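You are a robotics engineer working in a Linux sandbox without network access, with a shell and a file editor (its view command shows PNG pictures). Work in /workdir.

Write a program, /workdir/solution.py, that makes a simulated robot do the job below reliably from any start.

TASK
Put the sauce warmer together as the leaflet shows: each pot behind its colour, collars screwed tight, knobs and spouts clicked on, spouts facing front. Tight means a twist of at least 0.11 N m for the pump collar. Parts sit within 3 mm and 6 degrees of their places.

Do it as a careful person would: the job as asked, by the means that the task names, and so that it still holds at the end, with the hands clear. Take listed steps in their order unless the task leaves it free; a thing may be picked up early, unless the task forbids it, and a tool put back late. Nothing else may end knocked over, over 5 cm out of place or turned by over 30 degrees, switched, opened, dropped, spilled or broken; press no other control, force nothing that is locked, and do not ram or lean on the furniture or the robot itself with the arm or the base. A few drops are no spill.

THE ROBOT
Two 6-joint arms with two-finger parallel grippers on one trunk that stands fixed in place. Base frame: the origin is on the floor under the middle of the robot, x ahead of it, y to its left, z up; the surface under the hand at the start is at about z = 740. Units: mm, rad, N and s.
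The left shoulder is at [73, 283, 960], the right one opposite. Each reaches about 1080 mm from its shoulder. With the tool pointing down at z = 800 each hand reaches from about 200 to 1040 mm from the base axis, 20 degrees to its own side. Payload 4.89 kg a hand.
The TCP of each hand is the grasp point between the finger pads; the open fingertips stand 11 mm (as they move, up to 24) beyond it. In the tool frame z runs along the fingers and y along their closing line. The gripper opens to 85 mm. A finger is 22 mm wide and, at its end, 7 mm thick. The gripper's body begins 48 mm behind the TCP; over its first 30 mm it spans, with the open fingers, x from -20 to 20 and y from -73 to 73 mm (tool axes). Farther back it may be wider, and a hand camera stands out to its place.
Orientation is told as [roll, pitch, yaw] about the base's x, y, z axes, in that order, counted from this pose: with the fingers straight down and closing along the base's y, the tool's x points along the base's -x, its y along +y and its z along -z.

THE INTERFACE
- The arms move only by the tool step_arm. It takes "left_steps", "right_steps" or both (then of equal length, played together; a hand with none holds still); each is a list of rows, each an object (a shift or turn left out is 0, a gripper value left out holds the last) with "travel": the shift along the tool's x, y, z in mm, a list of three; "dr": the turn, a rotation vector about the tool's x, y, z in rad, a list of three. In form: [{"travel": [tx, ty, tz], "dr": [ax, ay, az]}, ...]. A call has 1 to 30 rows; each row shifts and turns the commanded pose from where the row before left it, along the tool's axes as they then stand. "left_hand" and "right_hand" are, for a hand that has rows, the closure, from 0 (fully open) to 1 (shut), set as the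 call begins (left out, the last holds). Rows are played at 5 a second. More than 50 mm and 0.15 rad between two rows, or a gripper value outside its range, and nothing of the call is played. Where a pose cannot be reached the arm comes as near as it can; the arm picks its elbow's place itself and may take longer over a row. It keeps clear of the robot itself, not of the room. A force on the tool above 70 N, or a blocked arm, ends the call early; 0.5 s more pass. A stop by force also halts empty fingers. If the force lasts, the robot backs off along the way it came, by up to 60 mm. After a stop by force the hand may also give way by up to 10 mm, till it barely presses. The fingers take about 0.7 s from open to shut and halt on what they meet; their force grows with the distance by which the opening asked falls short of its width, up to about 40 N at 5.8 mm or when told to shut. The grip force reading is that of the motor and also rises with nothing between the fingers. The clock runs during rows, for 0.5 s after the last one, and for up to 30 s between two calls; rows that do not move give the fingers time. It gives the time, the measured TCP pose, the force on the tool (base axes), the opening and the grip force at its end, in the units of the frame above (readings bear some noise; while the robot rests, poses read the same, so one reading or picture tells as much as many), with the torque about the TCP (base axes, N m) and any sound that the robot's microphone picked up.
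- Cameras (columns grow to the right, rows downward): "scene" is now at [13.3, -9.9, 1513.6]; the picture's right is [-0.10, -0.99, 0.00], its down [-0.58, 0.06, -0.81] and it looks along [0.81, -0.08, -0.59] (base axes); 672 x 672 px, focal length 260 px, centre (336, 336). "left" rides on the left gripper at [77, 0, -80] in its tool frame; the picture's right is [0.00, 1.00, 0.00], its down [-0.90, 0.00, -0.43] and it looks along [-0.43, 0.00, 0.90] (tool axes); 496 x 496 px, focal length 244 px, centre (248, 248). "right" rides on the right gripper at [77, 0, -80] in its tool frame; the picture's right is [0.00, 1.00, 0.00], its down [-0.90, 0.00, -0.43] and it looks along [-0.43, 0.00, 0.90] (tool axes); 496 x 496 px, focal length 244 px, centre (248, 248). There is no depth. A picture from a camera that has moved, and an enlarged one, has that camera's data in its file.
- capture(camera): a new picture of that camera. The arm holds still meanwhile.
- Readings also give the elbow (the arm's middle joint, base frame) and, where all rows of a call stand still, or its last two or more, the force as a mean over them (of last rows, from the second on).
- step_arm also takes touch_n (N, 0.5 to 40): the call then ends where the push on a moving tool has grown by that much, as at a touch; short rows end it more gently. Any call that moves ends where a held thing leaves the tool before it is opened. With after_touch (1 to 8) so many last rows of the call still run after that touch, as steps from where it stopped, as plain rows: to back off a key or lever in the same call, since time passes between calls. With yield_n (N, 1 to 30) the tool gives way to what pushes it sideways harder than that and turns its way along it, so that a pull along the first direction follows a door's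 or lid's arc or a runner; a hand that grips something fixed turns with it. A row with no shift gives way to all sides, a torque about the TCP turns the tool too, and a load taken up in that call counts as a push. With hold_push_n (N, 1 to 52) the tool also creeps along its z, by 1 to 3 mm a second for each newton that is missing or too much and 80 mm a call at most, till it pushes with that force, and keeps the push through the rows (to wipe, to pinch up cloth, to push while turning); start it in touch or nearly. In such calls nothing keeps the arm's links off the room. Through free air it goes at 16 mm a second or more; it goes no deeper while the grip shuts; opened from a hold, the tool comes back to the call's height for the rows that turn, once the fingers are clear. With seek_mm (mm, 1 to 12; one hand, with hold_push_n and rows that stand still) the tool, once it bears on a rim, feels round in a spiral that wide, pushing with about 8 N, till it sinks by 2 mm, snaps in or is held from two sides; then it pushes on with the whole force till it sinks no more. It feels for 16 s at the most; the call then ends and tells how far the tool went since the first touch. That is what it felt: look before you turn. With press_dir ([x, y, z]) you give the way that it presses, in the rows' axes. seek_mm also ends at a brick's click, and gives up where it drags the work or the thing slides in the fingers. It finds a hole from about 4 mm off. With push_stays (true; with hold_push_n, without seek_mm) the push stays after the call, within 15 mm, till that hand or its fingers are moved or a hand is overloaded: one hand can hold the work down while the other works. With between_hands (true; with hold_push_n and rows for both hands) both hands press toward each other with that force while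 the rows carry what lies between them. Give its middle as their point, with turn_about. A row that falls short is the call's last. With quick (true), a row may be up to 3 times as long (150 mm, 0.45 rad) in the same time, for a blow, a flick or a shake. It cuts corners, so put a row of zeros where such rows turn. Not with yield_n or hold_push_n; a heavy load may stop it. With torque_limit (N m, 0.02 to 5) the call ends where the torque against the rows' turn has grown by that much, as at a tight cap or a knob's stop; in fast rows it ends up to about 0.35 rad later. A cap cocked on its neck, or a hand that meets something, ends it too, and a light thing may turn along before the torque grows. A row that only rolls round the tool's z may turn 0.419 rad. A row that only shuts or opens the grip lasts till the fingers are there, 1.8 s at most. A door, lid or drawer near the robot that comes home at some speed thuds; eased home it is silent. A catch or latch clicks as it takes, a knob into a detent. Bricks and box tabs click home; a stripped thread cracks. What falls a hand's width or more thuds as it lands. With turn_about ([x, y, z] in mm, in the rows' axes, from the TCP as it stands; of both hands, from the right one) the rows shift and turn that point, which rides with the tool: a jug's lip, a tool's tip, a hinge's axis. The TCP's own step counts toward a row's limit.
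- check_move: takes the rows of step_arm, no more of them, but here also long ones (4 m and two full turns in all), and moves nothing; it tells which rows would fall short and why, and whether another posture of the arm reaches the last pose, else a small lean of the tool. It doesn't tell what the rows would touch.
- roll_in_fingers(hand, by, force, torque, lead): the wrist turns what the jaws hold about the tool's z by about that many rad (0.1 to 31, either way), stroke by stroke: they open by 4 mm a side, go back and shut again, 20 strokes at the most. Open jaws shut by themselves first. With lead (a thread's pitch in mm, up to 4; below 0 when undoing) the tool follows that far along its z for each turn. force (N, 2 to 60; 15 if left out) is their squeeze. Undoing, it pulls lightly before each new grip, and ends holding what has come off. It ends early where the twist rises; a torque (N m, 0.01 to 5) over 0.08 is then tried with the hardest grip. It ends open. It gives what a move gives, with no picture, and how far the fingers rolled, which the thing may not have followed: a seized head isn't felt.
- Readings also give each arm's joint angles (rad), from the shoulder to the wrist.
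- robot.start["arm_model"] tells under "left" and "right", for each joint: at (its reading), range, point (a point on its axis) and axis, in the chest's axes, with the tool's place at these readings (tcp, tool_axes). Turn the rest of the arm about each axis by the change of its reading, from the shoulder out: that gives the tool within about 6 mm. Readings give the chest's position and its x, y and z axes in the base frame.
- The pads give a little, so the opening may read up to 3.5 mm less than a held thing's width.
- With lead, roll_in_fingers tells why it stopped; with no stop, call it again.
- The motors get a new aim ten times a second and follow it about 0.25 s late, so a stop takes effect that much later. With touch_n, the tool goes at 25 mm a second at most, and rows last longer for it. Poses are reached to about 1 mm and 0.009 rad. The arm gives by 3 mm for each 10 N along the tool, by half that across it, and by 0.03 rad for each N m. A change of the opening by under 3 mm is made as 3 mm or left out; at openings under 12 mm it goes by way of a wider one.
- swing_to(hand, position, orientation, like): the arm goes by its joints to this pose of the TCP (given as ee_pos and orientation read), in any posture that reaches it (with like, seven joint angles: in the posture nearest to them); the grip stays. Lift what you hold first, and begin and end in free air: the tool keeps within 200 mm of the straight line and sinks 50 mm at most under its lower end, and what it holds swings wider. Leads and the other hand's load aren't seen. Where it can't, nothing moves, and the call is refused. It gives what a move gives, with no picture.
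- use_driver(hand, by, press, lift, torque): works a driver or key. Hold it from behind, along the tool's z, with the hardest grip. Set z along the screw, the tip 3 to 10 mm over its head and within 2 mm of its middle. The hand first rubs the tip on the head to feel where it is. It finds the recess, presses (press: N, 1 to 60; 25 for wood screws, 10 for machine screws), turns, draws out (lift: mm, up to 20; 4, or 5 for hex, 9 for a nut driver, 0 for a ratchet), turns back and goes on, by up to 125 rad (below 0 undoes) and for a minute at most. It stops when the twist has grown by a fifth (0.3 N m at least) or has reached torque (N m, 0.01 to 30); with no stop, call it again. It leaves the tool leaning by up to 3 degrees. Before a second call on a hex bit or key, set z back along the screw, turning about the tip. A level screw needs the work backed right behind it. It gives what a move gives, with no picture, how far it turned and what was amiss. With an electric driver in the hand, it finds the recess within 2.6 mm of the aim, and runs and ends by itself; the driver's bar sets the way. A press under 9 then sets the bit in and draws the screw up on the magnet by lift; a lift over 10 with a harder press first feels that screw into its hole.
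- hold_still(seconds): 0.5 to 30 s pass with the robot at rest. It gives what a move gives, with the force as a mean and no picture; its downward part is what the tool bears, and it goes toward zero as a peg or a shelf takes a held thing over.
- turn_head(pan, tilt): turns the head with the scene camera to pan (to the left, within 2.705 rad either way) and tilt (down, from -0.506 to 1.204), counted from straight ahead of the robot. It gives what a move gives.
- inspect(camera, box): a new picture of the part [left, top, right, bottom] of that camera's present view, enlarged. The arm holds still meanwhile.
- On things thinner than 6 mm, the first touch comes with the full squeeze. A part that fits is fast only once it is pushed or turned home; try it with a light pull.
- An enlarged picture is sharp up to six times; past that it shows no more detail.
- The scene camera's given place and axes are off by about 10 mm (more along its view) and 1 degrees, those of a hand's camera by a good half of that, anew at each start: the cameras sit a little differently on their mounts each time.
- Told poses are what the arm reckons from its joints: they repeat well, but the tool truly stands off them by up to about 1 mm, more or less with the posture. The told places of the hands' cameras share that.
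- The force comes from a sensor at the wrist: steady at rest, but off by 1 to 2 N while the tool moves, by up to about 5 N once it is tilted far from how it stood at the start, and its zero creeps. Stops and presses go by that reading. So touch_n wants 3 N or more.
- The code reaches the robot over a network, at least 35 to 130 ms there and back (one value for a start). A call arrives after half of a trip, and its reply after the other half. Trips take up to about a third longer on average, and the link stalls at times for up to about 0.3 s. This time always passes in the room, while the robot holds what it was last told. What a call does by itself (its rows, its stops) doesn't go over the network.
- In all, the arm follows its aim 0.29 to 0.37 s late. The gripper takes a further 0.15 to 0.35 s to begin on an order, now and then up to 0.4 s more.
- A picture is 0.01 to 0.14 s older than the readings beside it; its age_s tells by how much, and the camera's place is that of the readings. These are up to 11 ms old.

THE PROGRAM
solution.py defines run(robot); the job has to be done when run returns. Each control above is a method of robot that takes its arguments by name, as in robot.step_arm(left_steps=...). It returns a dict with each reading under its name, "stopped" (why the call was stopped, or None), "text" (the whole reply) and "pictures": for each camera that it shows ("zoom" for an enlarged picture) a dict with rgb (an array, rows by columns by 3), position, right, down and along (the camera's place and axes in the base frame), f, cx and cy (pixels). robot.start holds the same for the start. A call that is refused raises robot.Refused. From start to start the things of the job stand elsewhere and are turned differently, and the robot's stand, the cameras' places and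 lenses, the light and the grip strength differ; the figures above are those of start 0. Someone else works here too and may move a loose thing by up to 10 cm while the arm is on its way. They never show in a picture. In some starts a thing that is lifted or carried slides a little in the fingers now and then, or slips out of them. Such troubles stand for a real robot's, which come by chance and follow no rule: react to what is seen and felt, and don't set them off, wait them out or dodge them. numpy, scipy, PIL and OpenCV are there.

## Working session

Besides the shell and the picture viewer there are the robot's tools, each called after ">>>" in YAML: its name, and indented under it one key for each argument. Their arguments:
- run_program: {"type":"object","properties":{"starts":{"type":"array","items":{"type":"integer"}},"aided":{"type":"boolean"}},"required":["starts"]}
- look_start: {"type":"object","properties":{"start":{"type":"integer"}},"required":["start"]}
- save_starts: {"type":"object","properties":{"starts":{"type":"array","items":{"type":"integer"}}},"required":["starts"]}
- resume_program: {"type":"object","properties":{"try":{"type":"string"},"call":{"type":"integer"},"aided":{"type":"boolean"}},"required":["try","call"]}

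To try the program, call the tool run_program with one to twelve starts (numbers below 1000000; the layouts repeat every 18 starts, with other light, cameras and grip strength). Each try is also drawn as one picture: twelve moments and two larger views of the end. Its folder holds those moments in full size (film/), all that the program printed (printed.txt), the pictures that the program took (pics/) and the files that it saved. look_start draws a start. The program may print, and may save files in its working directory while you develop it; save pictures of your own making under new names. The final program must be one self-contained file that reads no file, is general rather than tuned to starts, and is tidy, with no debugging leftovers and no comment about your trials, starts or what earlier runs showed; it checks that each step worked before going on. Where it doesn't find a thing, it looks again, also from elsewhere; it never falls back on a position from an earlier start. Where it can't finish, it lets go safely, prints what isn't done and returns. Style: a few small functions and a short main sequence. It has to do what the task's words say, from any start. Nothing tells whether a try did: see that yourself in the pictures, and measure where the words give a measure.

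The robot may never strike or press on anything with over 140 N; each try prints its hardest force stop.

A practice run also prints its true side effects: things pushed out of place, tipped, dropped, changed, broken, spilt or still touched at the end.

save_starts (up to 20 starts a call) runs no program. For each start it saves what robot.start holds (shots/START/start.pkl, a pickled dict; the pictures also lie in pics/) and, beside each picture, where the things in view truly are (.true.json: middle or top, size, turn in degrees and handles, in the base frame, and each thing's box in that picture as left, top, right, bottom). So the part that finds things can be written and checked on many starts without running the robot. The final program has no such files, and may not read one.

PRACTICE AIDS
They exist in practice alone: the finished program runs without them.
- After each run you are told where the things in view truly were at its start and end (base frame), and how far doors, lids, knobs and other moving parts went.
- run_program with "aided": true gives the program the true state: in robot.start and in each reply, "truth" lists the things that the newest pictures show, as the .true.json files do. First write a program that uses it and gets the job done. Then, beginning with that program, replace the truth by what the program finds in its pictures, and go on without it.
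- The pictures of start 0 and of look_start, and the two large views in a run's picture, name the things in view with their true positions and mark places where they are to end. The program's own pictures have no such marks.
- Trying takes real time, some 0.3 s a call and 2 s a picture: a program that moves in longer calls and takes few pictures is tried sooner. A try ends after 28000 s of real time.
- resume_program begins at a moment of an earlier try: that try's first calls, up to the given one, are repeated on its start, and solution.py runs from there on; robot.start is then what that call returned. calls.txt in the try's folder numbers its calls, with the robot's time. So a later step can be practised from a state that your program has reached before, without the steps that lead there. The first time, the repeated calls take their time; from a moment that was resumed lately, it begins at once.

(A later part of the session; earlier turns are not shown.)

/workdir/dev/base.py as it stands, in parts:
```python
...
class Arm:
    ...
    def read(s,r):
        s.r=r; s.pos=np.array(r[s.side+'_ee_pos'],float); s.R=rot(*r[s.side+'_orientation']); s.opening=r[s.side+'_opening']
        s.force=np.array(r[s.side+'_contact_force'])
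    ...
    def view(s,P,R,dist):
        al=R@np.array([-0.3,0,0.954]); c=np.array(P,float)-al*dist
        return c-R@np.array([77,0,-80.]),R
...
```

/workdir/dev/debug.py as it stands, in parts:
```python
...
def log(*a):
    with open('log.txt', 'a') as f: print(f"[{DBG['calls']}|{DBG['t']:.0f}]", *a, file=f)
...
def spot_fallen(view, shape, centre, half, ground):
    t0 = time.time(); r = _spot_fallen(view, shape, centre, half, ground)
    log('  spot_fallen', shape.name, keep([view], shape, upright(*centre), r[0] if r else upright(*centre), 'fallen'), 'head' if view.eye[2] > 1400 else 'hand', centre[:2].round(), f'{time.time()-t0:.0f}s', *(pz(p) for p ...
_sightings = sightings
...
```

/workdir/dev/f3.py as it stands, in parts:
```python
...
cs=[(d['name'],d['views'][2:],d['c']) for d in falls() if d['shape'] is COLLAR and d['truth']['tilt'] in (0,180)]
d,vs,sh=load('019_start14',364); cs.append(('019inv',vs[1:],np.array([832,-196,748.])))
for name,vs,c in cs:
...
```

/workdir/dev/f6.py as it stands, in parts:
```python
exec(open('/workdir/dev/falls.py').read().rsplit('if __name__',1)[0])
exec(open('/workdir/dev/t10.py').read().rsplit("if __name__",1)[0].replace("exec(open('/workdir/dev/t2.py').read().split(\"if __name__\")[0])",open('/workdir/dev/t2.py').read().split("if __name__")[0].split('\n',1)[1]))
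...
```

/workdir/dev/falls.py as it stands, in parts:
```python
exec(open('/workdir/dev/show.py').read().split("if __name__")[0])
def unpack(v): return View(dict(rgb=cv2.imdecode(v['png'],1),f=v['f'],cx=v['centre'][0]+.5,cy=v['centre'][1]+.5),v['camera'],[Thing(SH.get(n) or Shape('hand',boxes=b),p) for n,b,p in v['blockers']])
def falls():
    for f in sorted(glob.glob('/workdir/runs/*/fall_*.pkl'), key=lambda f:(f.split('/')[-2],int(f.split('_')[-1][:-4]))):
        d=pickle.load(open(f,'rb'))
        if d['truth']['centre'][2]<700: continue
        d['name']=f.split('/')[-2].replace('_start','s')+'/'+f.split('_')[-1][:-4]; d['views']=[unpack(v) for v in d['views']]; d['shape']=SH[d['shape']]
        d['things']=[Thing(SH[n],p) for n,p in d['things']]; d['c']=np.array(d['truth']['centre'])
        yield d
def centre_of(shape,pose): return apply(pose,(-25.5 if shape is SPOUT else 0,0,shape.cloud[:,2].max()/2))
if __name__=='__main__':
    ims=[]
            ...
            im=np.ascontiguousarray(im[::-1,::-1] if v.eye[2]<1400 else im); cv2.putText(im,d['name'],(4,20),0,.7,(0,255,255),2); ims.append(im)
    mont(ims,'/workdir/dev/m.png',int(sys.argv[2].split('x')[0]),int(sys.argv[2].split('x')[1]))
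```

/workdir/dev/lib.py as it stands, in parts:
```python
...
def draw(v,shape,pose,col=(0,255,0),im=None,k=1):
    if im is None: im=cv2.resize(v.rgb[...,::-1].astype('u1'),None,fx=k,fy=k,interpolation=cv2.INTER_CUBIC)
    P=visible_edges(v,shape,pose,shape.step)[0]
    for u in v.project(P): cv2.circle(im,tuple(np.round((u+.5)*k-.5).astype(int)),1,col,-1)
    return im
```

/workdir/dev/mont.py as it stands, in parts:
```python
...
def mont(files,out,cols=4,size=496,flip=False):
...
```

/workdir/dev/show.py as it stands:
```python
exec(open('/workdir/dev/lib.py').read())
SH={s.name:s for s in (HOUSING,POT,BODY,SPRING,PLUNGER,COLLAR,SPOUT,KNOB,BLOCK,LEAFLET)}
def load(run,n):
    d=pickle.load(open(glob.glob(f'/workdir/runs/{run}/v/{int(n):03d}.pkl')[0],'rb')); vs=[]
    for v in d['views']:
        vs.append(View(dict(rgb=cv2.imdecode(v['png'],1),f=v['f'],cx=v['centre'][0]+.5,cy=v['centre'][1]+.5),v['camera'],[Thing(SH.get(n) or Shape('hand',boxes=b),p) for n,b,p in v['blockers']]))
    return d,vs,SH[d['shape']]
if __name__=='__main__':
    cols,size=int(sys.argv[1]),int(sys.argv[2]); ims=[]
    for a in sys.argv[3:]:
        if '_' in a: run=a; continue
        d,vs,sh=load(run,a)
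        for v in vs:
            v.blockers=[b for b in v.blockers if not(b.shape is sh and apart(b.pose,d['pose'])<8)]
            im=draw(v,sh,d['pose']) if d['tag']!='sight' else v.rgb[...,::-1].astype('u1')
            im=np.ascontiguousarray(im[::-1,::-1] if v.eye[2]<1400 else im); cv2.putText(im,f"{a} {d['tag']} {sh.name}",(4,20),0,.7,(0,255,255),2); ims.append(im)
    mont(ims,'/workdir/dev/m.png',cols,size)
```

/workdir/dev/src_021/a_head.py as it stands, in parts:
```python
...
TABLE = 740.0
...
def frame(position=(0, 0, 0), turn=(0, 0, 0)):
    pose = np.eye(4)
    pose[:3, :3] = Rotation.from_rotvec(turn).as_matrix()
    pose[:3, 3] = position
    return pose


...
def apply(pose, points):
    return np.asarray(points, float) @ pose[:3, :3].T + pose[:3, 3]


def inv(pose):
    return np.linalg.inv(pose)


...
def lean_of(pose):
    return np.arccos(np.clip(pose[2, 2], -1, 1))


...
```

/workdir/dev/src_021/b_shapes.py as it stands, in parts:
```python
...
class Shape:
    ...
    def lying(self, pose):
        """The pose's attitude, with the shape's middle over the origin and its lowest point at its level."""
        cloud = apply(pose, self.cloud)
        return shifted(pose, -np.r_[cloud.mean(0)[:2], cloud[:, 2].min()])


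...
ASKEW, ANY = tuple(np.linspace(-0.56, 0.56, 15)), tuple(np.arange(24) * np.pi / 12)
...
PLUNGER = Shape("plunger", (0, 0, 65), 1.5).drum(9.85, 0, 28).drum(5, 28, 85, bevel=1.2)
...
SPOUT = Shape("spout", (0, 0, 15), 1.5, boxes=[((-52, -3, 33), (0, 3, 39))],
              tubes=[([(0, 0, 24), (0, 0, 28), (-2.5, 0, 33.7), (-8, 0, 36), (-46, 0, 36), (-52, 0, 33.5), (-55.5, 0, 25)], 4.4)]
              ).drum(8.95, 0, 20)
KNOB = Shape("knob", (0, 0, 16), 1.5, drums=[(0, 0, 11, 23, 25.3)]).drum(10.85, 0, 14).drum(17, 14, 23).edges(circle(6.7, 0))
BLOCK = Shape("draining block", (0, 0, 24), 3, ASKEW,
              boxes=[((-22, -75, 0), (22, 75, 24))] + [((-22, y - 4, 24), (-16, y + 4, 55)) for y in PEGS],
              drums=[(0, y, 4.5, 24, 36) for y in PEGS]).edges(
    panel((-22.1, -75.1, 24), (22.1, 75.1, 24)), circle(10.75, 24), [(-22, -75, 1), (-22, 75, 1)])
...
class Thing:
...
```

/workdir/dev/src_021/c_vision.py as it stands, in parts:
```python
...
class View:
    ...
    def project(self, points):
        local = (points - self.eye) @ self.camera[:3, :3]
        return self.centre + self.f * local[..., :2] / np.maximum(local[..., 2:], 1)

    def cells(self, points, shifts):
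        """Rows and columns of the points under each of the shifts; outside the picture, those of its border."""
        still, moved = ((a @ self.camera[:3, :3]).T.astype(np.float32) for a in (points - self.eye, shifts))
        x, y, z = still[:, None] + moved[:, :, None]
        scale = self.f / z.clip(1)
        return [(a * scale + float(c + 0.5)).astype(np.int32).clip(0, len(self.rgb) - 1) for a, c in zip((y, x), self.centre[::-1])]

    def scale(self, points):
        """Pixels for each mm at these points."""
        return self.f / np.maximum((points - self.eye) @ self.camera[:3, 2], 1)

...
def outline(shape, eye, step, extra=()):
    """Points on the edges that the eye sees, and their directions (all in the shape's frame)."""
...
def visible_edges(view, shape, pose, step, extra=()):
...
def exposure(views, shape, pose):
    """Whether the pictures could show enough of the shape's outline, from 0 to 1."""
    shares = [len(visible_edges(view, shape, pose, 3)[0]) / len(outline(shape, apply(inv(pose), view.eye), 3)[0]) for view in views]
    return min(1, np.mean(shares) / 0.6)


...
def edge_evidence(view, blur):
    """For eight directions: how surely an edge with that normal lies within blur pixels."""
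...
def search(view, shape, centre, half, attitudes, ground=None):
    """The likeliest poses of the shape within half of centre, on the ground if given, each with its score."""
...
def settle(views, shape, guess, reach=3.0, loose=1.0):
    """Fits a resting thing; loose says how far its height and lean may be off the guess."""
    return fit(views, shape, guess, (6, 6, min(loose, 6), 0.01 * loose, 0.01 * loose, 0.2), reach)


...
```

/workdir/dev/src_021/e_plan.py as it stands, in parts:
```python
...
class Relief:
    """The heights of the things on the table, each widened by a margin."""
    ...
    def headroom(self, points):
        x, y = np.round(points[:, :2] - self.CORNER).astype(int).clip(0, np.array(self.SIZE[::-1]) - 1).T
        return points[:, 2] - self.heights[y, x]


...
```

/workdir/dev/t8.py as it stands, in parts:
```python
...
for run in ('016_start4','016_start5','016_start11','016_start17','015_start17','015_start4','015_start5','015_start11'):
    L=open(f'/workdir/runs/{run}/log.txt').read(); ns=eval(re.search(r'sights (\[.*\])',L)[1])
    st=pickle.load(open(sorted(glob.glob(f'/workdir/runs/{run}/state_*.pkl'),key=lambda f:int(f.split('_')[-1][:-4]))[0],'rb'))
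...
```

```bash
cd /workdir; grep -h -B2 "skip.*clear way" runs/022*/log.txt | grep -v "^--" | awk '{print $2,$3,$4}' | paste - - - | sort | uniq -c | sort -rn | head; cat > dev/g1.py <<'EOF'
exec(open('/workdir/dev/falls.py').read().rsplit('if __name__',1)[0])
ims=[]
for d in falls():
    if not d['name'].startswith('022') or d['truth']['tilt']<3 and d['shape'] is not PLUNGER or (d['shape'] is PLUNGER and d['truth']['tilt']<3 and d['c'][2]<790): continue
    v=d['views'][2]; im=np.ascontiguousarray(v.rgb[::-1,::-1,::-1].astype('u1')); cv2.putText(im,d['name'][3:]+f" l{d['truth']['tilt']}",(4,36),0,1.3,(0,255,255),3); ims.append((d['shape'].name,im))
mont([i for _,i in sorted(ims,key=first)],'/workdir/dev/m.png',8,200); print(len(ims))
EOF
OMP_NUM_THREADS=1 python3 dev/g1.py
```

```text
      3 . r 1	. r 4	skip spout Trouble('there
      2 . r 1	. r 4	skip spring Trouble('there
      2 . r 1	. r 4	skip pump body
      2 . r 1	. r 4	skip plunger Trouble('there
      2 . l 1	. l 4	skip spout Trouble('there
      1 . r 1	. r 4	skip pot Trouble('there
      1 . r 1	. r 4	skip knob Trouble('there
      1 . l 1	. l 4	skip spring Trouble('there
      1 . l 1	. l 4	skip pump body
      1 . l 1	. l 4	skip plunger Trouble('thereTraceback (most recent call last):
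  File "/workdir/dev/g1.py", line 3, in <module>
    for d in falls():
             ~~~~~^^
  File "<string>", line 8, in falls
KeyError: 'x'
```

View /workdir/dev/m.png

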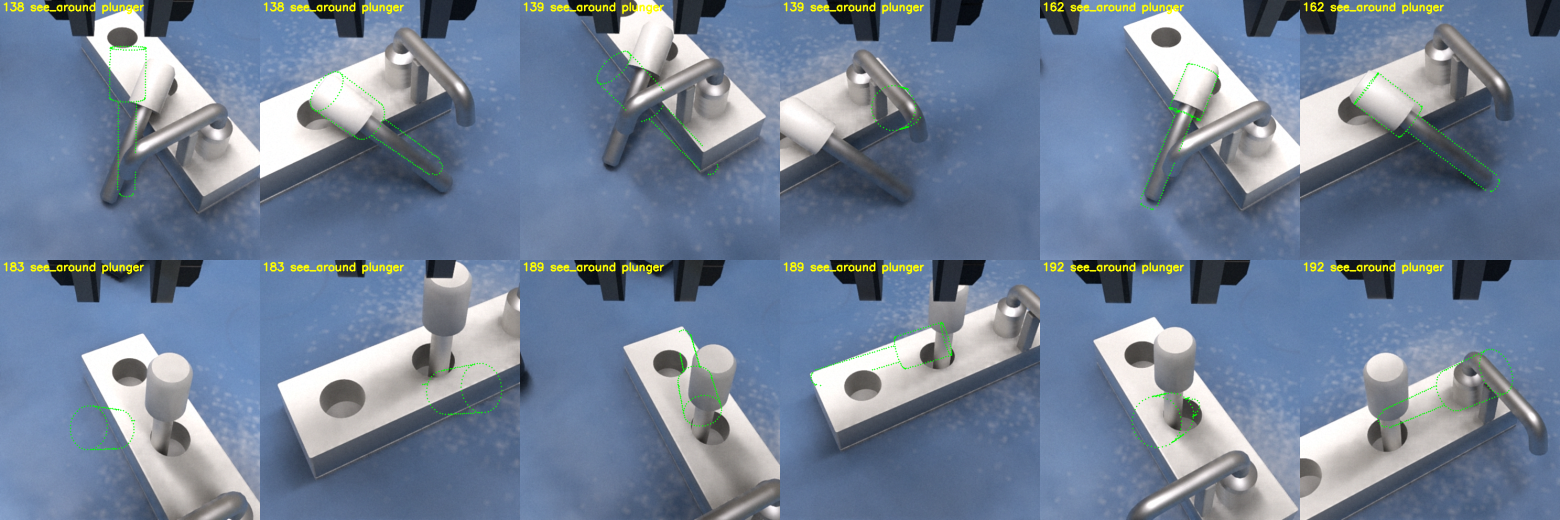

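```bash
cd /workdir; sed -i "s/for n,p in d\['things'\]\]/for n,p in d['things'] if n in SH]/" dev/falls.py; OMP_NUM_THREADS=1 python3 dev/g1.py
```

```text
32
```

View /workdir/dev/m.png

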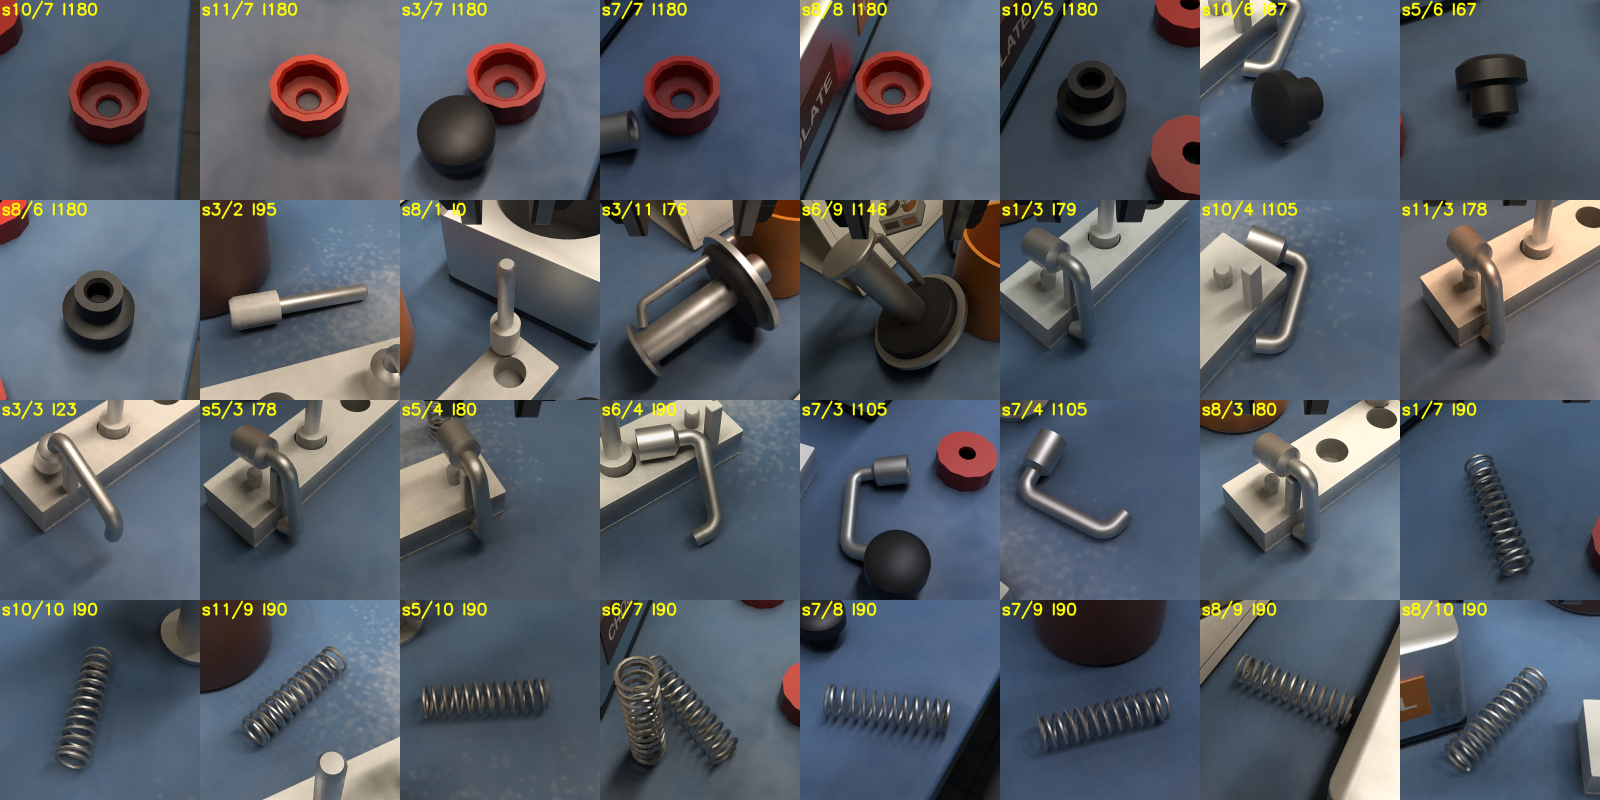

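```bash
cd /workdir; cat > dev/g2.py <<'EOF'
exec(open('/workdir/dev/falls.py').read().rsplit('if __name__',1)[0])
def support(view, shape, pose, shifts, blur):
    points, tangents = outline(shape, apply(inv(pose), view.eye), 2.5 * shape.step, shape.grain)
    points = apply(pose, points)
    normals = view.normals(points, tangents @ pose[:3, :3].T)
    channel = np.round(np.arctan2(normals[:, 1], normals[:, 0]) * 8 / np.pi).astype(int) % 8
    return edge_evidence(view, blur)[(channel, *view.cells(points, shifts))]
def attitudes_of(shape, pace):
    out=[]
    for lean in np.linspace(0, np.pi, 2*int(np.pi/2/pace+.5)+1):
        n=int(2*np.pi*np.sin(lean)/pace+1)
        for yaw,roll in product(np.arange(n)*2*np.pi/n, ANY[::2] if shape is SPOUT else (0,)):
            out.append(shape.lying(frame(turn=Rotation.from_euler("ZYZ",(yaw,lean,roll)).as_rotvec())))
    return out
def stage1(views, shape, centre, half, things, grid=4, pace=0.26):
    blocks=Relief([t for t in things if t.shape is BLOCK],30)
    count=np.ceil(half/75); patch=half/count; hits=[]
    cube=np.array(list(product(*[np.arange(-patch,patch,grid)]*2,range(0,25,6))))
    atts=attitudes_of(shape,pace)
    blurs=[int(np.ceil(0.6*grid*v.scale(centre))) for v in views]
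    for dx,dy in product((2*np.arange(count)+1)*patch-half,repeat=2):
        middle=centre+(dx,dy,0); shifts=cube[blocks.headroom(middle+cube)<=0]
        for pose in (shifted(a,middle) for a in atts):
            e=np.hstack([support(v,shape,pose,shifts,b) for v,b in zip(views,blurs)]); s=e.mean(1)
            for i in np.argsort(-s)[:40:13]: hits.append((s[i],shifted(pose,shifts[i])))
    return sorted(hits,key=first,reverse=True)[:1500]
if __name__=='__main__':
  H={}
  for i,d in enumerate(x for x in falls() if x['name'].startswith('022') and (x['truth']['tilt']>3 or x['shape'] is PLUNGER and x['c'][2]>790)):
    if i%2!=int(sys.argv[1]): continue
    sh=d['shape']; t0=time.time(); vs=d['views'][4:6]
    hits=H[d['name']]=stage1(vs,sh,d['centre'],150,d['things'])
    ok=[j for j,(s,p) in enumerate(hits) if np.linalg.norm(centre_of(sh,p)-d['c'])<10 and min(abs(np.degrees(lean_of(p))-d['truth']['tilt']),999)<25]
    print(f"{d['name']:10s}{sh.name:10s} l{d['truth']['tilt']:<4} dist {np.hypot(*(d['c']-d['centre'])[:2]):3.0f} best {hits[0][0]:.2f}", f"true rank {ok[0]} {hits[ok[0]][0]:.2f}" if ok else 'MISS', f'{time.time()-t0:.0f}s',flush=True)
  pickle.dump(H,open(f'/tmp/g2_{sys.argv[1]}.pkl','wb'))
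EOF
export OMP_NUM_THREADS=1; (python3 dev/g2.py 0 > /tmp/a0 & python3 dev/g2.py 1 > /tmp/a1; wait); cat /tmp/a0 /tmp/a1 | sort -k2,2
```

```text
022s3/7   collar     l180  dist  34 best 0.83 true rank 1 0.83 4s
022s7/7   collar     l180  dist  17 best 0.88 true rank 0 0.88 7s
022s8/8   collar     l180  dist  49 best 0.88 true rank 0 0.88 4s
022s5/6   knob       l67   dist  29 best 0.74 true rank 50 0.58 6s
022s8/6   knob       l180  dist  72 best 0.86 true rank 0 0.86 5s
022s3/2   plunger    l95   dist  75 best 0.71 true rank 0 0.71 6s
022s8/1   plunger    l0    dist   1 best 0.67 true rank 0 0.67 7s
022s6/9   pump body  l146  dist 130 best 0.46 true rank 0 0.46 16s
022s1/3   spout      l79   dist  11 best 0.55 true rank 6 0.51 87s
022s3/3   spout      l23   dist  24 best 0.59 true rank 0 0.59 69s
022s5/3   spout      l78   dist  11 best 0.55 true rank 4 0.54 75s
022s5/4   spout      l80   dist  13 best 0.57 true rank 44 0.48 70s
022s6/4   spout      l90   dist  37 best 0.58 true rank 1 0.57 88s
022s7/3   spout      l105  dist  75 best 0.60 true rank 0 0.60 81s
022s7/4   spout      l105  dist  88 best 0.64 true rank 0 0.64 85s
022s8/3   spout      l80   dist  13 best 0.55 true rank 3 0.53 81s
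022s1/7   spring     l90   dist  51 best 0.65 true rank 5 0.50 5s
022s6/7   spring     l90   dist  45 best 0.56 true rank 1 0.55 6s
022s7/8   spring     l90   dist  51 best 0.58 true rank 10 0.49 9s
022s7/9   spring     l90   dist  46 best 0.57 true rank 0 0.57 9s
022s8/9   spring     l90   dist   5 best 0.53 true rank 38 0.40 5s
022s10/7  collar     l180  dist  78 best 0.86 true rank 0 0.86 5s
022s11/7  collar     l180  dist  21 best 0.90 true rank 0 0.90 5s
022s10/5  knob       l180  dist 177 best 0.65 true rank 243 0.43 7s
022s10/6  knob       l67   dist 215 best 0.79 MISS 6s
022s3/11  pump body  l76   dist  68 best 0.49 true rank 0 0.49 22s
022s10/4  spout      l105  dist  19 best 0.58 true rank 0 0.58 79s
022s11/3  spout      l78   dist  11 best 0.53 true rank 9 0.48 88s
022s11/9  spring     l90   dist  51 best 0.56 true rank 0 0.56 8s
022s5/10  spring     l90   dist 110 best 0.50 true rank 3 0.46 8s
022s8/10  spring     l90   dist  48 best 0.54 true rank 11 0.47 7s
022s10/10 spring     l90   dist  42 best 0.52 true rank 1 0.52 5s
```

```bash
cd /workdir; cat > dev/g3.py <<'EOF'
exec(open('/workdir/dev/g2.py').read().rsplit('if __name__',1)[0])
H={k:h for p in (0,1) for k,h in pickle.load(open(f'/tmp/g2_{p}.pkl','rb')).items()}
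def extent(view,shape,pose):
    points = visible_edges(view, shape, pose, 2.5 * shape.step, shape.grain)[0]
    return len(np.unique(view.project(points) // (5 * view.scale(pose[:3,3])), axis=0))
def err(d,p): return f"e{np.linalg.norm(centre_of(d['shape'],p)-d['c']):5.1f} l{np.degrees(lean_of(p)):4.0f}"
for i,d in enumerate(x for x in falls() if x['name'] in H):
    if i%2!=int(sys.argv[1]): continue
    sh=d['shape']; t0=time.time(); vs=d['views'][4:6]; close=d['views'][2:4]
    others=[np.array(t['centre']) for t in d['scene'] if sh.name.split()[-1] in t['name'] and np.linalg.norm(t['centre']-d['c'])>12]
    taken=Relief([o for o in d['things'] if o.shape is not BLOCK or sh not in (PLUNGER,SPOUT)],0)
    hits=[(s,p) for s,p in H[d['name']][:600] if all(np.linalg.norm(centre_of(sh,p)-o)>20 for o in others) and np.mean(taken.headroom(apply(p,sh.cloud))<-5)<0.25]
    hits=sorted([((s-0.25)*sum(extent(v,sh,p) for v in vs),p) for s,p in hits[:200]],key=first,reverse=True)
    ok=[j for j,(s,p) in enumerate(hits) if np.linalg.norm(centre_of(sh,p)-d['c'])<10 and abs(np.degrees(lean_of(p))-d['truth']['tilt'])<25]
    fits=[settle(vs,sh,p,5,20) for _,p in hits[:24]]
    fits=sorted([(q*exposure(vs,sh,p),p) for q,p in fits],key=first,reverse=True)
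    wrong=[q for q,p in fits if np.linalg.norm(centre_of(sh,p)-d['c'])>15]
    f2=[settle(close,sh,p,3,20) for _,p in fits[:6]]; q2,p2=max([(q*exposure(close,sh,p),p) for q,p in f2],key=first)
    print(f"{d['name']:10s}{sh.name:10s} l{d['truth']['tilt']:<4} rank {ok[:1]} raw {err(d,hits[0][1])} | wide q{fits[0][0]:.2f} {err(d,fits[0][1])} wrong {max(wrong+[0]):.2f} | close q{q2:.2f} {err(d,p2)} {time.time()-t0:.0f}s",flush=True)
EOF
export OMP_NUM_THREADS=1; (python3 dev/g3.py 0 > /tmp/a0 & python3 dev/g3.py 1 > /tmp/a1; wait); cat /tmp/a0 /tmp/a1 | sort -k2,2
```

```text
022s3/7   collar     l180  rank [0] raw e  2.6 l 180 | wide q0.88 e  1.4 l   1 wrong 0.64 | close q0.69 e  0.6 l   1 2s
022s7/7   collar     l180  rank [0] raw e  4.7 l 165 | wide q0.93 e  1.0 l   1 wrong 0.59 | close q0.87 e  0.8 l   0 2s
022s8/8   collar     l180  rank [0] raw e  2.7 l 180 | wide q0.91 e  1.4 l   1 wrong 0.61 | close q0.98 e  1.4 l 180 2s
022s5/6   knob       l67   rank [28] raw e 61.4 l  15 | wide q0.65 e 63.2 l  12 wrong 0.65 | close q0.39 e  1.7 l 171 3s
022s8/6   knob       l180  rank [0] raw e  4.0 l 180 | wide q0.96 e  1.5 l 179 wrong 0.64 | close q0.92 e  1.4 l 180 3s
022s3/2   plunger    l95   rank [0] raw e  1.2 l  90 | wide q0.77 e  2.8 l  91 wrong 0.75 | close q0.57 e 56.6 l  88 3s
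022s8/1   plunger    l0    rank [0] raw e  1.0 l   0 | wide q0.85 e  0.8 l   0 wrong 0.63 | close q0.90 e  1.1 l   0 3s
022s6/9   pump body  l146  rank [35] raw e225.8 l 135 | wide q0.60 e229.8 l 134 wrong 0.60 | close q0.07 e229.2 l 131 4s
022s1/3   spout      l79   rank [0] raw e  1.9 l  75 | wide q0.84 e  2.8 l  76 wrong 0.73 | close q0.91 e  1.1 l  80 3s
022s3/3   spout      l23   rank [0] raw e  4.1 l  15 | wide q0.70 e  6.6 l  13 wrong 0.67 | close q0.89 e  1.4 l  23 3s
022s5/3   spout      l78   rank [1] raw e 40.5 l 165 | wide q0.92 e  1.8 l  79 wrong 0.81 | close q0.78 e  2.0 l  78 3s
022s5/4   spout      l80   rank [6] raw e 79.7 l  60 | wide q0.90 e  1.5 l  80 wrong 0.63 | close q0.91 e  1.6 l  80 3s
022s6/4   spout      l90   rank [0] raw e  4.9 l  90 | wide q0.81 e  3.6 l  93 wrong 0.79 | close q0.89 e  1.0 l  90 3s
022s7/3   spout      l105  rank [0] raw e  2.6 l 105 | wide q0.76 e  2.9 l 115 wrong 0.74 | close q0.81 e  2.2 l 104 3s
022s7/4   spout      l105  rank [0] raw e  2.1 l 105 | wide q0.72 e120.5 l 150 wrong 0.72 | close q0.78 e  2.0 l 105 2s
022s8/3   spout      l80   rank [0] raw e  2.8 l  75 | wide q0.93 e  2.3 l  80 wrong 0.76 | close q0.89 e  1.9 l  80 3s
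022s1/7   spring     l90   rank [0] raw e  1.3 l  90 | wide q0.91 e  1.8 l  91 wrong 0.63 | close q0.74 e  0.3 l  91 5s
022s6/7   spring     l90   rank [0] raw e  2.8 l  90 | wide q0.98 e  1.2 l  89 wrong 0.86 | close q0.73 e  0.9 l  90 5s
022s7/8   spring     l90   rank [0] raw e  2.7 l  90 | wide q0.93 e  3.1 l  89 wrong 0.71 | close q0.73 e  1.7 l  90 4s
022s7/9   spring     l90   rank [0] raw e  1.9 l  90 | wide q0.86 e  3.8 l  88 wrong 0.71 | close q0.78 e  2.7 l  90 4s
022s8/9   spring     l90   rank [6] raw e 79.7 l  45 | wide q0.94 e  3.9 l  91 wrong 0.83 | close q0.79 e  3.4 l  90 5s
022s10/7  collar     l180  rank [0] raw e  1.9 l 180 | wide q0.87 e  1.3 l 179 wrong 0.48 | close q0.96 e  0.8 l 179 2s
022s11/7  collar     l180  rank [0] raw e  0.4 l 180 | wide q0.90 e  0.2 l 179 wrong 0.67 | close q0.98 e  0.6 l 180 2s
022s10/5  knob       l180  rank [38] raw e 60.8 l  15 | wide q0.73 e 58.3 l   8 wrong 0.73 | close q0.28 e 53.6 l   6 2s
022s10/6  knob       l67   rank [] raw e266.1 l 120 | wide q0.66 e267.8 l  12 wrong 0.66 | close q0.00 e267.8 l  12 2s
022s3/11  pump body  l76   rank [0] raw e  2.8 l  75 | wide q0.80 e  0.6 l  76 wrong 0.49 | close q0.78 e  0.6 l  77 5s
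022s10/4  spout      l105  rank [0] raw e  5.8 l 120 | wide q0.74 e  5.4 l  96 wrong 0.72 | close q0.69 e  2.6 l 105 3s
022s11/3  spout      l78   rank [0] raw e  2.7 l  75 | wide q0.93 e  2.8 l  78 wrong 0.75 | close q0.82 e  2.0 l  78 2s
022s11/9  spring     l90   rank [0] raw e  2.5 l  90 | wide q0.91 e  1.6 l  90 wrong 0.89 | close q0.75 e  0.9 l  89 5s
022s5/10  spring     l90   rank [0] raw e  2.9 l  90 | wide q0.93 e  5.4 l  88 wrong 0.79 | close q0.65 e  2.7 l  89 5s
022s8/10  spring     l90   rank [0] raw e  6.3 l  90 | wide q0.85 e  3.2 l  96 wrong 0.84 | close q0.64 e  2.5 l  91 5s
022s10/10 spring     l90   rank [0] raw e  1.0 l  90 | wide q0.89 e  2.4 l  90 wrong 0.69 | close q0.72 e  1.4 l  90 5s
```

```bash
cd /workdir; cat > dev/g4.py <<'EOF'
exec(open('/workdir/dev/g2.py').read().rsplit('if __name__',1)[0])
H={k:h for p in (0,1) for k,h in pickle.load(open(f'/tmp/g2_{p}.pkl','rb')).items()}
def shown(views,shape,pose,blur):
    out=[]
    for view in views:
        points,tangents=visible_edges(view,shape,pose,2.5*shape.step,shape.grain)
        if not len(points): out.append(np.zeros(0)); continue
        scale=view.scale(view.focus)
        normals=view.normals(points,tangents)
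        channel=np.round(np.arctan2(normals[:,1],normals[:,0])*8/np.pi).astype(int)%8
        e=edge_evidence(view,int(np.ceil(blur*scale)))[(channel,*view.cells(points,np.zeros((1,3))))][0]
        out.append(e[np.unique(view.project(points)//(4*scale),axis=0,return_index=True)[1]])
    return np.concatenate(out)
def merit(views,shape,pose,blur,c=0.25): return (shown(views,shape,pose,blur)-c).sum()
def err(d,p): return f"e{np.linalg.norm(centre_of(d['shape'],p)-d['c']):5.1f} l{np.degrees(lean_of(p)):4.0f}"
def rank(vs,sh,hits,things,others,n=20):
    taken=Relief([o for o in things if o.shape is not BLOCK or sh not in (PLUNGER,SPOUT)],0)
    hits=[p for s,p in hits[:600] if all(np.linalg.norm(centre_of(sh,p)-o)>20 for o in others) and np.mean(taken.headroom(apply(p,sh.cloud))<-5)<0.25]
    hits=sorted(hits[:300],key=lambda p:-merit(vs,sh,p,2.4))
    fits=[settle(vs,sh,p,5,20) for p in hits[:n]]
    return sorted([(merit(vs,sh,p,1.0),shown(vs,sh,p,1.0).mean(),q,p) for q,p in fits if q],key=first,reverse=True)
if __name__=='__main__':
  ims=[]
  for i,d in enumerate(x for x in falls() if x['name'] in H):
    if i%2!=int(sys.argv[1]): continue
    sh=d['shape']; t0=time.time(); vs=d['views'][4:6]; close=d['views'][2:4]
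    for v in d['views']: v.focus=d['c']
    others=[np.array(t['centre']) for t in d['scene'] if sh.name.split()[-1] in t['name'] and np.linalg.norm(t['centre']-d['c'])>12]
    fits=rank(vs,sh,H[d['name']],d['things'],others)
    wrong=[f for f in fits if np.linalg.norm(centre_of(sh,f[3])-d['c'])>15][:1]
    f2=rank(close,sh,stage1(close,sh,np.r_[d['c'][:2]+(5,-4),TABLE],20,d['things']),d['things'],others)
    t=lambda f:f"m{f[0]:5.1f} s{f[1]:.2f} q{f[2]:.2f}"
    print(f"{d['name']:10s}{sh.name[-7:]:8s} l{d['truth']['tilt']:<4} wide {t(fits[0])} {err(d,fits[0][3])} wrong {t(wrong[0]) if wrong else ' '*18} | close {t(f2[0])} {err(d,f2[0][3])} {time.time()-t0:.0f}s",flush=True)
    if sh is KNOB: cv2.imwrite(f"/tmp/k_{d['name'].replace('/','_')}.png",np.hstack([draw(v,sh,f2[0][3])[::-1,::-1] for v in close]))
EOF
export OMP_NUM_THREADS=1; (python3 dev/g4.py 0 > /tmp/a0 & python3 dev/g4.py 1 > /tmp/a1; wait); cat /tmp/a0 /tmp/a1 | sort -k2,2
```

```text
022s3/7   collar   l180  wide m 75.5 s0.84 q0.85 e  1.3 l 180 wrong m 40.7 s0.58 q0.63 | close m 73.3 s0.85 q0.84 e  0.6 l 179 5s
022s7/7   collar   l180  wide m 79.4 s0.89 q0.84 e  0.8 l 179 wrong m 46.7 s0.61 q0.59 | close m 74.1 s0.86 q0.96 e  0.8 l 180 6s
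022s8/8   collar   l180  wide m 75.5 s0.85 q0.88 e  1.4 l 179 wrong m 49.5 s0.60 q0.59 | close m 76.0 s0.88 q0.98 e  1.4 l 180 5s
022s5/6   knob     l67   wide m 29.4 s0.76 q0.58 e 61.2 l  18 wrong m 29.4 s0.76 q0.58 | close m 33.3 s0.67 q0.83 e  0.3 l  67 6s
022s8/6   knob     l180  wide m 86.6 s0.91 q0.96 e  1.5 l 180 wrong                    | close m 80.0 s0.91 q0.91 e  1.4 l 180 7s
022s6/9   mp body  l146  wide m 36.8 s0.41 q0.48 e  9.1 l 141 wrong m 24.9 s0.37 q0.59 | close m  3.7 s0.27 q0.33 e  6.4 l 122 11s
022s3/2   plunger  l95   wide m 49.7 s0.69 q0.77 e  2.8 l  91 wrong m 33.0 s0.60 q0.52 | close m 50.2 s0.73 q0.85 e  1.2 l  95 6s
022s8/1   plunger  l0    wide m 54.8 s0.76 q0.85 e  0.8 l   0 wrong m 19.4 s0.44 q0.63 | close m 49.8 s0.78 q0.90 e  1.1 l   0 7s
022s1/3   spout    l79   wide m 25.0 s0.52 q0.70 e 49.8 l 173 wrong m 25.0 s0.52 q0.70 | close m 37.2 s0.66 q0.91 e  1.1 l  80 12s
022s3/3   spout    l23   wide m 29.0 s0.57 q0.69 e  4.5 l  22 wrong m 16.7 s0.44 q0.60 | close m 40.3 s0.73 q0.88 e  1.4 l  23 12s
022s5/3   spout    l78   wide m 32.2 s0.56 q0.63 e 40.8 l 171 wrong m 32.2 s0.56 q0.63 | close m 39.4 s0.67 q0.77 e  2.0 l  78 12s
022s5/4   spout    l80   wide m 29.7 s0.57 q0.90 e  1.5 l  80 wrong m 22.2 s0.50 q0.57 | close m 34.0 s0.62 q0.91 e  1.6 l  80 13s
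022s6/4   spout    l90   wide m 33.9 s0.60 q0.76 e  3.9 l  96 wrong m 27.7 s0.53 q0.57 | close m 39.3 s0.66 q0.89 e  1.0 l  90 13s
022s7/3   spout    l105  wide m 40.1 s0.65 q0.70 e  3.2 l 107 wrong m 17.7 s0.43 q0.48 | close m 45.1 s0.71 q0.92 e  1.9 l 105 10s
022s7/4   spout    l105  wide m 35.4 s0.60 q0.71 e  1.0 l 105 wrong m 21.4 s0.48 q0.53 | close m 48.2 s0.74 q0.89 e  2.3 l 105 9s
022s8/3   spout    l80   wide m 32.6 s0.59 q0.93 e  2.3 l  80 wrong m 29.4 s0.55 q0.64 | close m 37.9 s0.66 q0.89 e  1.8 l  80 12s
022s1/7   spring   l90   wide m 27.1 s0.45 q0.62 e  5.2 l  74 wrong m  6.6 s0.30 q0.57 | close m 44.9 s0.60 q0.72 e  0.6 l  90 16s
022s6/7   spring   l90   wide m 29.6 s0.48 q0.95 e  0.7 l  91 wrong m 19.8 s0.44 q0.86 | close m 42.5 s0.61 q0.73 e  2.5 l  90 19s
022s7/8   spring   l90   wide m 30.4 s0.48 q0.93 e  3.1 l  89 wrong m 22.6 s0.41 q0.71 | close m 43.4 s0.61 q0.75 e  1.3 l  89 17s
022s7/9   spring   l90   wide m 41.8 s0.56 q0.85 e  1.4 l  88 wrong m 29.7 s0.47 q0.50 | close m 47.2 s0.63 q0.69 e  8.4 l  90 17s
022s8/9   spring   l90   wide m 21.1 s0.48 q0.94 e  3.9 l  91 wrong m 19.3 s0.45 q0.53 | close m 34.2 s0.55 q0.67 e  8.9 l  90 16s
022s10/7  collar   l180  wide m 77.1 s0.85 q0.86 e  1.0 l 177 wrong                    | close m 74.7 s0.87 q0.96 e  0.8 l 179 6s
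022s11/7  collar   l180  wide m 78.2 s0.88 q0.89 e  0.3 l 180 wrong m 52.1 s0.72 q0.67 | close m 77.1 s0.89 q0.98 e  0.6 l 180 6s
022s10/5  knob     l180  wide m 28.8 s0.55 q0.62 e  5.8 l 168 wrong m 27.5 s0.72 q0.74 | close m 75.0 s0.85 q0.90 e  0.6 l 180 6s
022s10/6  knob     l67   wide m 24.4 s0.80 q0.66 e267.8 l  12 wrong m 24.4 s0.80 q0.66 | close m 37.5 s0.72 q0.74 e  0.5 l  67 6s
022s3/11  mp body  l76   wide m110.0 s0.63 q0.80 e  0.6 l  76 wrong m 32.8 s0.37 q0.38 | close m 99.4 s0.62 q0.80 e  0.6 l  77 10s
022s10/4  spout    l105  wide m 35.4 s0.63 q0.71 e  2.9 l 103 wrong m 27.6 s0.57 q0.67 | close m 41.0 s0.69 q0.63 e  1.7 l 105 11s
022s11/3  spout    l78   wide m 28.2 s0.54 q0.93 e  2.8 l  78 wrong m 21.4 s0.47 q0.52 | close m 38.9 s0.66 q0.81 e  2.0 l  78 13s
022s11/9  spring   l90   wide m 42.4 s0.57 q0.91 e  1.6 l  91 wrong m 23.6 s0.45 q0.82 | close m 56.5 s0.69 q0.76 e  0.9 l  90 16s
022s5/10  spring   l90   wide m 13.4 s0.35 q0.90 e  3.8 l  87 wrong m  7.1 s0.34 q0.47 | close m 46.8 s0.62 q0.72 e  1.4 l  90 17s
022s8/10  spring   l90   wide m 16.9 s0.38 q0.79 e  5.6 l  84 wrong m 12.8 s0.36 q0.81 | close m 50.5 s0.61 q0.74 e  1.0 l  90 15s
022s10/10 spring   l90   wide m 35.5 s0.55 q0.82 e  2.3 l  89 wrong m 15.4 s0.41 q0.59 | close m 35.3 s0.57 q0.71 e  1.4 l  90 15s
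```

```bash
cd /workdir; cat > dev/g5.py <<'EOF'
exec(open('/workdir/dev/g4.py').read().rsplit('if __name__',1)[0])
import re
cases=[]
for run in ('021_start12','021_start13','021_start14','021_start15','019_start12','019_start13','019_start14'):
    rows=[m for l in open(f'/workdir/runs/{run}/log.txt') for m in [re.search(r'see_around (pump body|\w+) (\d+) \(.*T d\(([^)]*)\) y\S+ l(\d+)',l)] if m]
    by={}
    for m in rows: by.setdefault(m[1],[]).append(m)
    for name,ms in by.items(): cases+=[(run,m) for m in ms[::max(1,len(ms)//9)][:12]]
for i,(run,m) in enumerate(cases):
    if i%2!=int(sys.argv[1]): continue
    d,vs,sh=load(run,m[2]); vs=vs[-2:]; c=centre_of(sh,d['pose'])-np.array(eval(m[3])); mid=Thing(sh,d['guess']).middle
    if len(vs)<2: continue
    for v in vs: v.focus=mid
    things=[b for b in vs[0].blockers if b.shape.name!='hand']
    f=rank(vs,sh,stage1(vs,sh,np.r_[mid[:2],TABLE],20,things),things,[])
    if not f: print(sh.name,'none'); continue
    f=f[0]; e=np.linalg.norm(centre_of(sh,f[3])-c)
    print(f"{sh.name[-7:]:8s} {'TRUE ' if e<10 else 'false'} m{f[0]:5.1f} s{f[1]:.2f} q{f[2]:.2f} sq{f[1]*f[2]:.2f} e{e:4.0f} l{np.degrees(lean_of(f[3])):4.0f}/{m[4]} off{np.hypot(*(c-mid)[:2]):4.0f} {run[2:].replace('_start','s')}/{m[2]}",flush=True)
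EOF
export OMP_NUM_THREADS=1; (timeout 560 python3 dev/g5.py 0 > /tmp/a0 & timeout 560 python3 dev/g5.py 1 > /tmp/a1; wait); cat /tmp/a0 /tmp/a1 | sort -k1,1 -k2,2 -k3,4 | awk '{k=$1$2; n[k]++; a[k,n[k]]=$0} END{for(k in n){for(i=1;i<=n[k];i++) if (k~/TRUE/ || i>n[k]-6) print a[k,i]; print k, n[k]}}'
```

```text
spout    TRUE  m 25.5 s0.53 q0.34 sq0.18 e   3 l   2/4 off  14 1s12/260
spout    TRUE  m 25.7 s0.51 q0.42 sq0.22 e   4 l   3/4 off  15 1s12/283
spout    TRUE  m 30.5 s0.64 q0.63 sq0.40 e   2 l  30/31 off  16 1s12/233
spout    TRUE  m 35.8 s0.74 q0.89 sq0.66 e   2 l   1/0 off  19 1s13/368
spout    TRUE  m 38.2 s0.69 q0.68 sq0.47 e   2 l   5/4 off  24 1s12/279
spout    TRUE  m 46.5 s0.75 q0.63 sq0.47 e   2 l 105/105 off  27 1s12/205
spoutTRUE 6
collar   TRUE  m 63.4 s0.89 q0.88 sq0.78 e   1 l   1/0 off   2 1s12/155
collar   TRUE  m 69.2 s0.85 q0.82 sq0.70 e   0 l 180/180 off   0 9s14/432
collar   TRUE  m 69.4 s0.86 q0.92 sq0.79 e   1 l 180/180 off   1 9s14/481
collar   TRUE  m 71.8 s0.85 q0.83 sq0.71 e   1 l 180/180 off   1 9s14/530
collar   TRUE  m 73.0 s0.85 q0.79 sq0.67 e   1 l 180/180 off   1 9s14/383
collar   TRUE  m 73.1 s0.85 q0.92 sq0.79 e   1 l 180/180 off   1 9s14/364
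collarTRUE 6
mp body  TRUE  m137.0 s0.70 q0.81 sq0.56 e   1 l   0/0 off   4 1s13/82
mp body  TRUE  m138.3 s0.71 q0.80 sq0.57 e   1 l   0/0 off  17 1s13/49
mp body  TRUE  m140.7 s0.72 q0.81 sq0.58 e   1 l   0/0 off  17 1s13/79
mp body  TRUE  m142.0 s0.65 q0.81 sq0.53 e   1 l   0/0 off   4 1s15/27
mp body  TRUE  m154.0 s0.74 q0.81 sq0.59 e   0 l   0/0 off   6 1s12/53
mp body  false m -2.9 s0.24 q0.25 sq0.06 e  19 l  26/0 off  45 1s13/80
mpbody 7
spout    false m 15.6 s0.46 q0.44 sq0.20 e 348 l 160/105 off 312 1s12/297
spout    false m 15.7 s0.48 q0.36 sq0.17 e  83 l  93/0 off  69 1s13/362
spout    false m 16.4 s0.44 q0.35 sq0.15 e  82 l 107/0 off 109 1s13/366
spout    false m 16.6 s0.44 q0.35 sq0.16 e  83 l 122/0 off 108 1s13/363
spout    false m 17.9 s0.56 q0.39 sq0.22 e  60 l  50/31 off  85 1s12/228
spout    false m 22.1 s0.52 q0.45 sq0.23 e 354 l 172/105 off 349 1s12/301
spoutfalse 9
pot      TRUE  m 88.9 s0.80 q0.94 sq0.74 e   1 l   0/0 off   1 1s14/15
potTRUE 1
plunger  TRUE  m 32.6 s0.57 q0.76 sq0.43 e   1 l 121/121 off   7 1s13/138
plunger  TRUE  m 33.8 s0.76 q0.77 sq0.59 e   1 l 180/180 off  19 1s13/265
plunger  TRUE  m 35.1 s0.65 q0.81 sq0.53 e   0 l  55/55 off   3 9s14/314
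plunger  TRUE  m 40.1 s0.68 q0.92 sq0.62 e   1 l   0/0 off   1 9s14/318
plungerTRUE 4
plunger none
plungernone 1
spring   TRUE  m 37.6 s0.64 q0.73 sq0.47 e   1 l  91/90 off   4 1s14/70
spring   TRUE  m 37.7 s0.54 q0.69 sq0.37 e   9 l  91/90 off   0 1s12/103
spring   TRUE  m 37.7 s0.58 q0.49 sq0.29 e   2 l  90/90 off  11 9s12/536
spring   TRUE  m 43.7 s0.63 q0.70 sq0.44 e   1 l 116/64 off  19 9s14/55
spring   TRUE  m 49.2 s0.66 q0.58 sq0.38 e   1 l  66/64 off  10 9s14/215
spring   TRUE  m 50.9 s0.66 q0.76 sq0.51 e   2 l  90/90 off   2 1s12/95
spring   TRUE  m 60.1 s0.83 q0.74 sq0.61 e   2 l   0/180 off   0 1s12/107
springTRUE 7
spring none
spring none
spring none
spring none
springnone 4
spring   false m -2.2 s0.22 q0.37 sq0.08 e 192 l 149/0 off 189 9s12/468
spring   false m -2.7 s0.21 q0.33 sq0.07 e 285 l 148/0 off 283 9s14/178
spring   false m -3.6 s0.20 q0.29 sq0.06 e 120 l 148/0 off 108 9s14/82
spring   false m -4.0 s0.21 q0.25 sq0.05 e 251 l  19/0 off 257 9s12/187
spring   false m -9.2 s0.15 q0.16 sq0.02 e 283 l  60/0 off 272 9s13/260
spring   false m 23.4 s0.45 q0.43 sq0.19 e  22 l  89/90 off  34 9s12/338
springfalse 21
plunger  false m 12.6 s0.39 q0.27 sq0.10 e 307 l  97/0 off 316 1s13/229
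plunger  false m 13.2 s0.38 q0.32 sq0.12 e 276 l 150/0 off 272 1s13/283
plunger  false m 14.1 s0.40 q0.43 sq0.17 e  37 l  91/180 off  37 1s13/398
plunger  false m 15.7 s0.42 q0.25 sq0.11 e 307 l  96/0 off 315 1s13/301
plunger  false m 17.4 s0.44 q0.43 sq0.19 e 167 l  26/0 off 157 1s15/166
plunger  false m 21.4 s0.55 q0.38 sq0.21 e 215 l  57/0 off 186 1s15/324
plungerfalse 17
```

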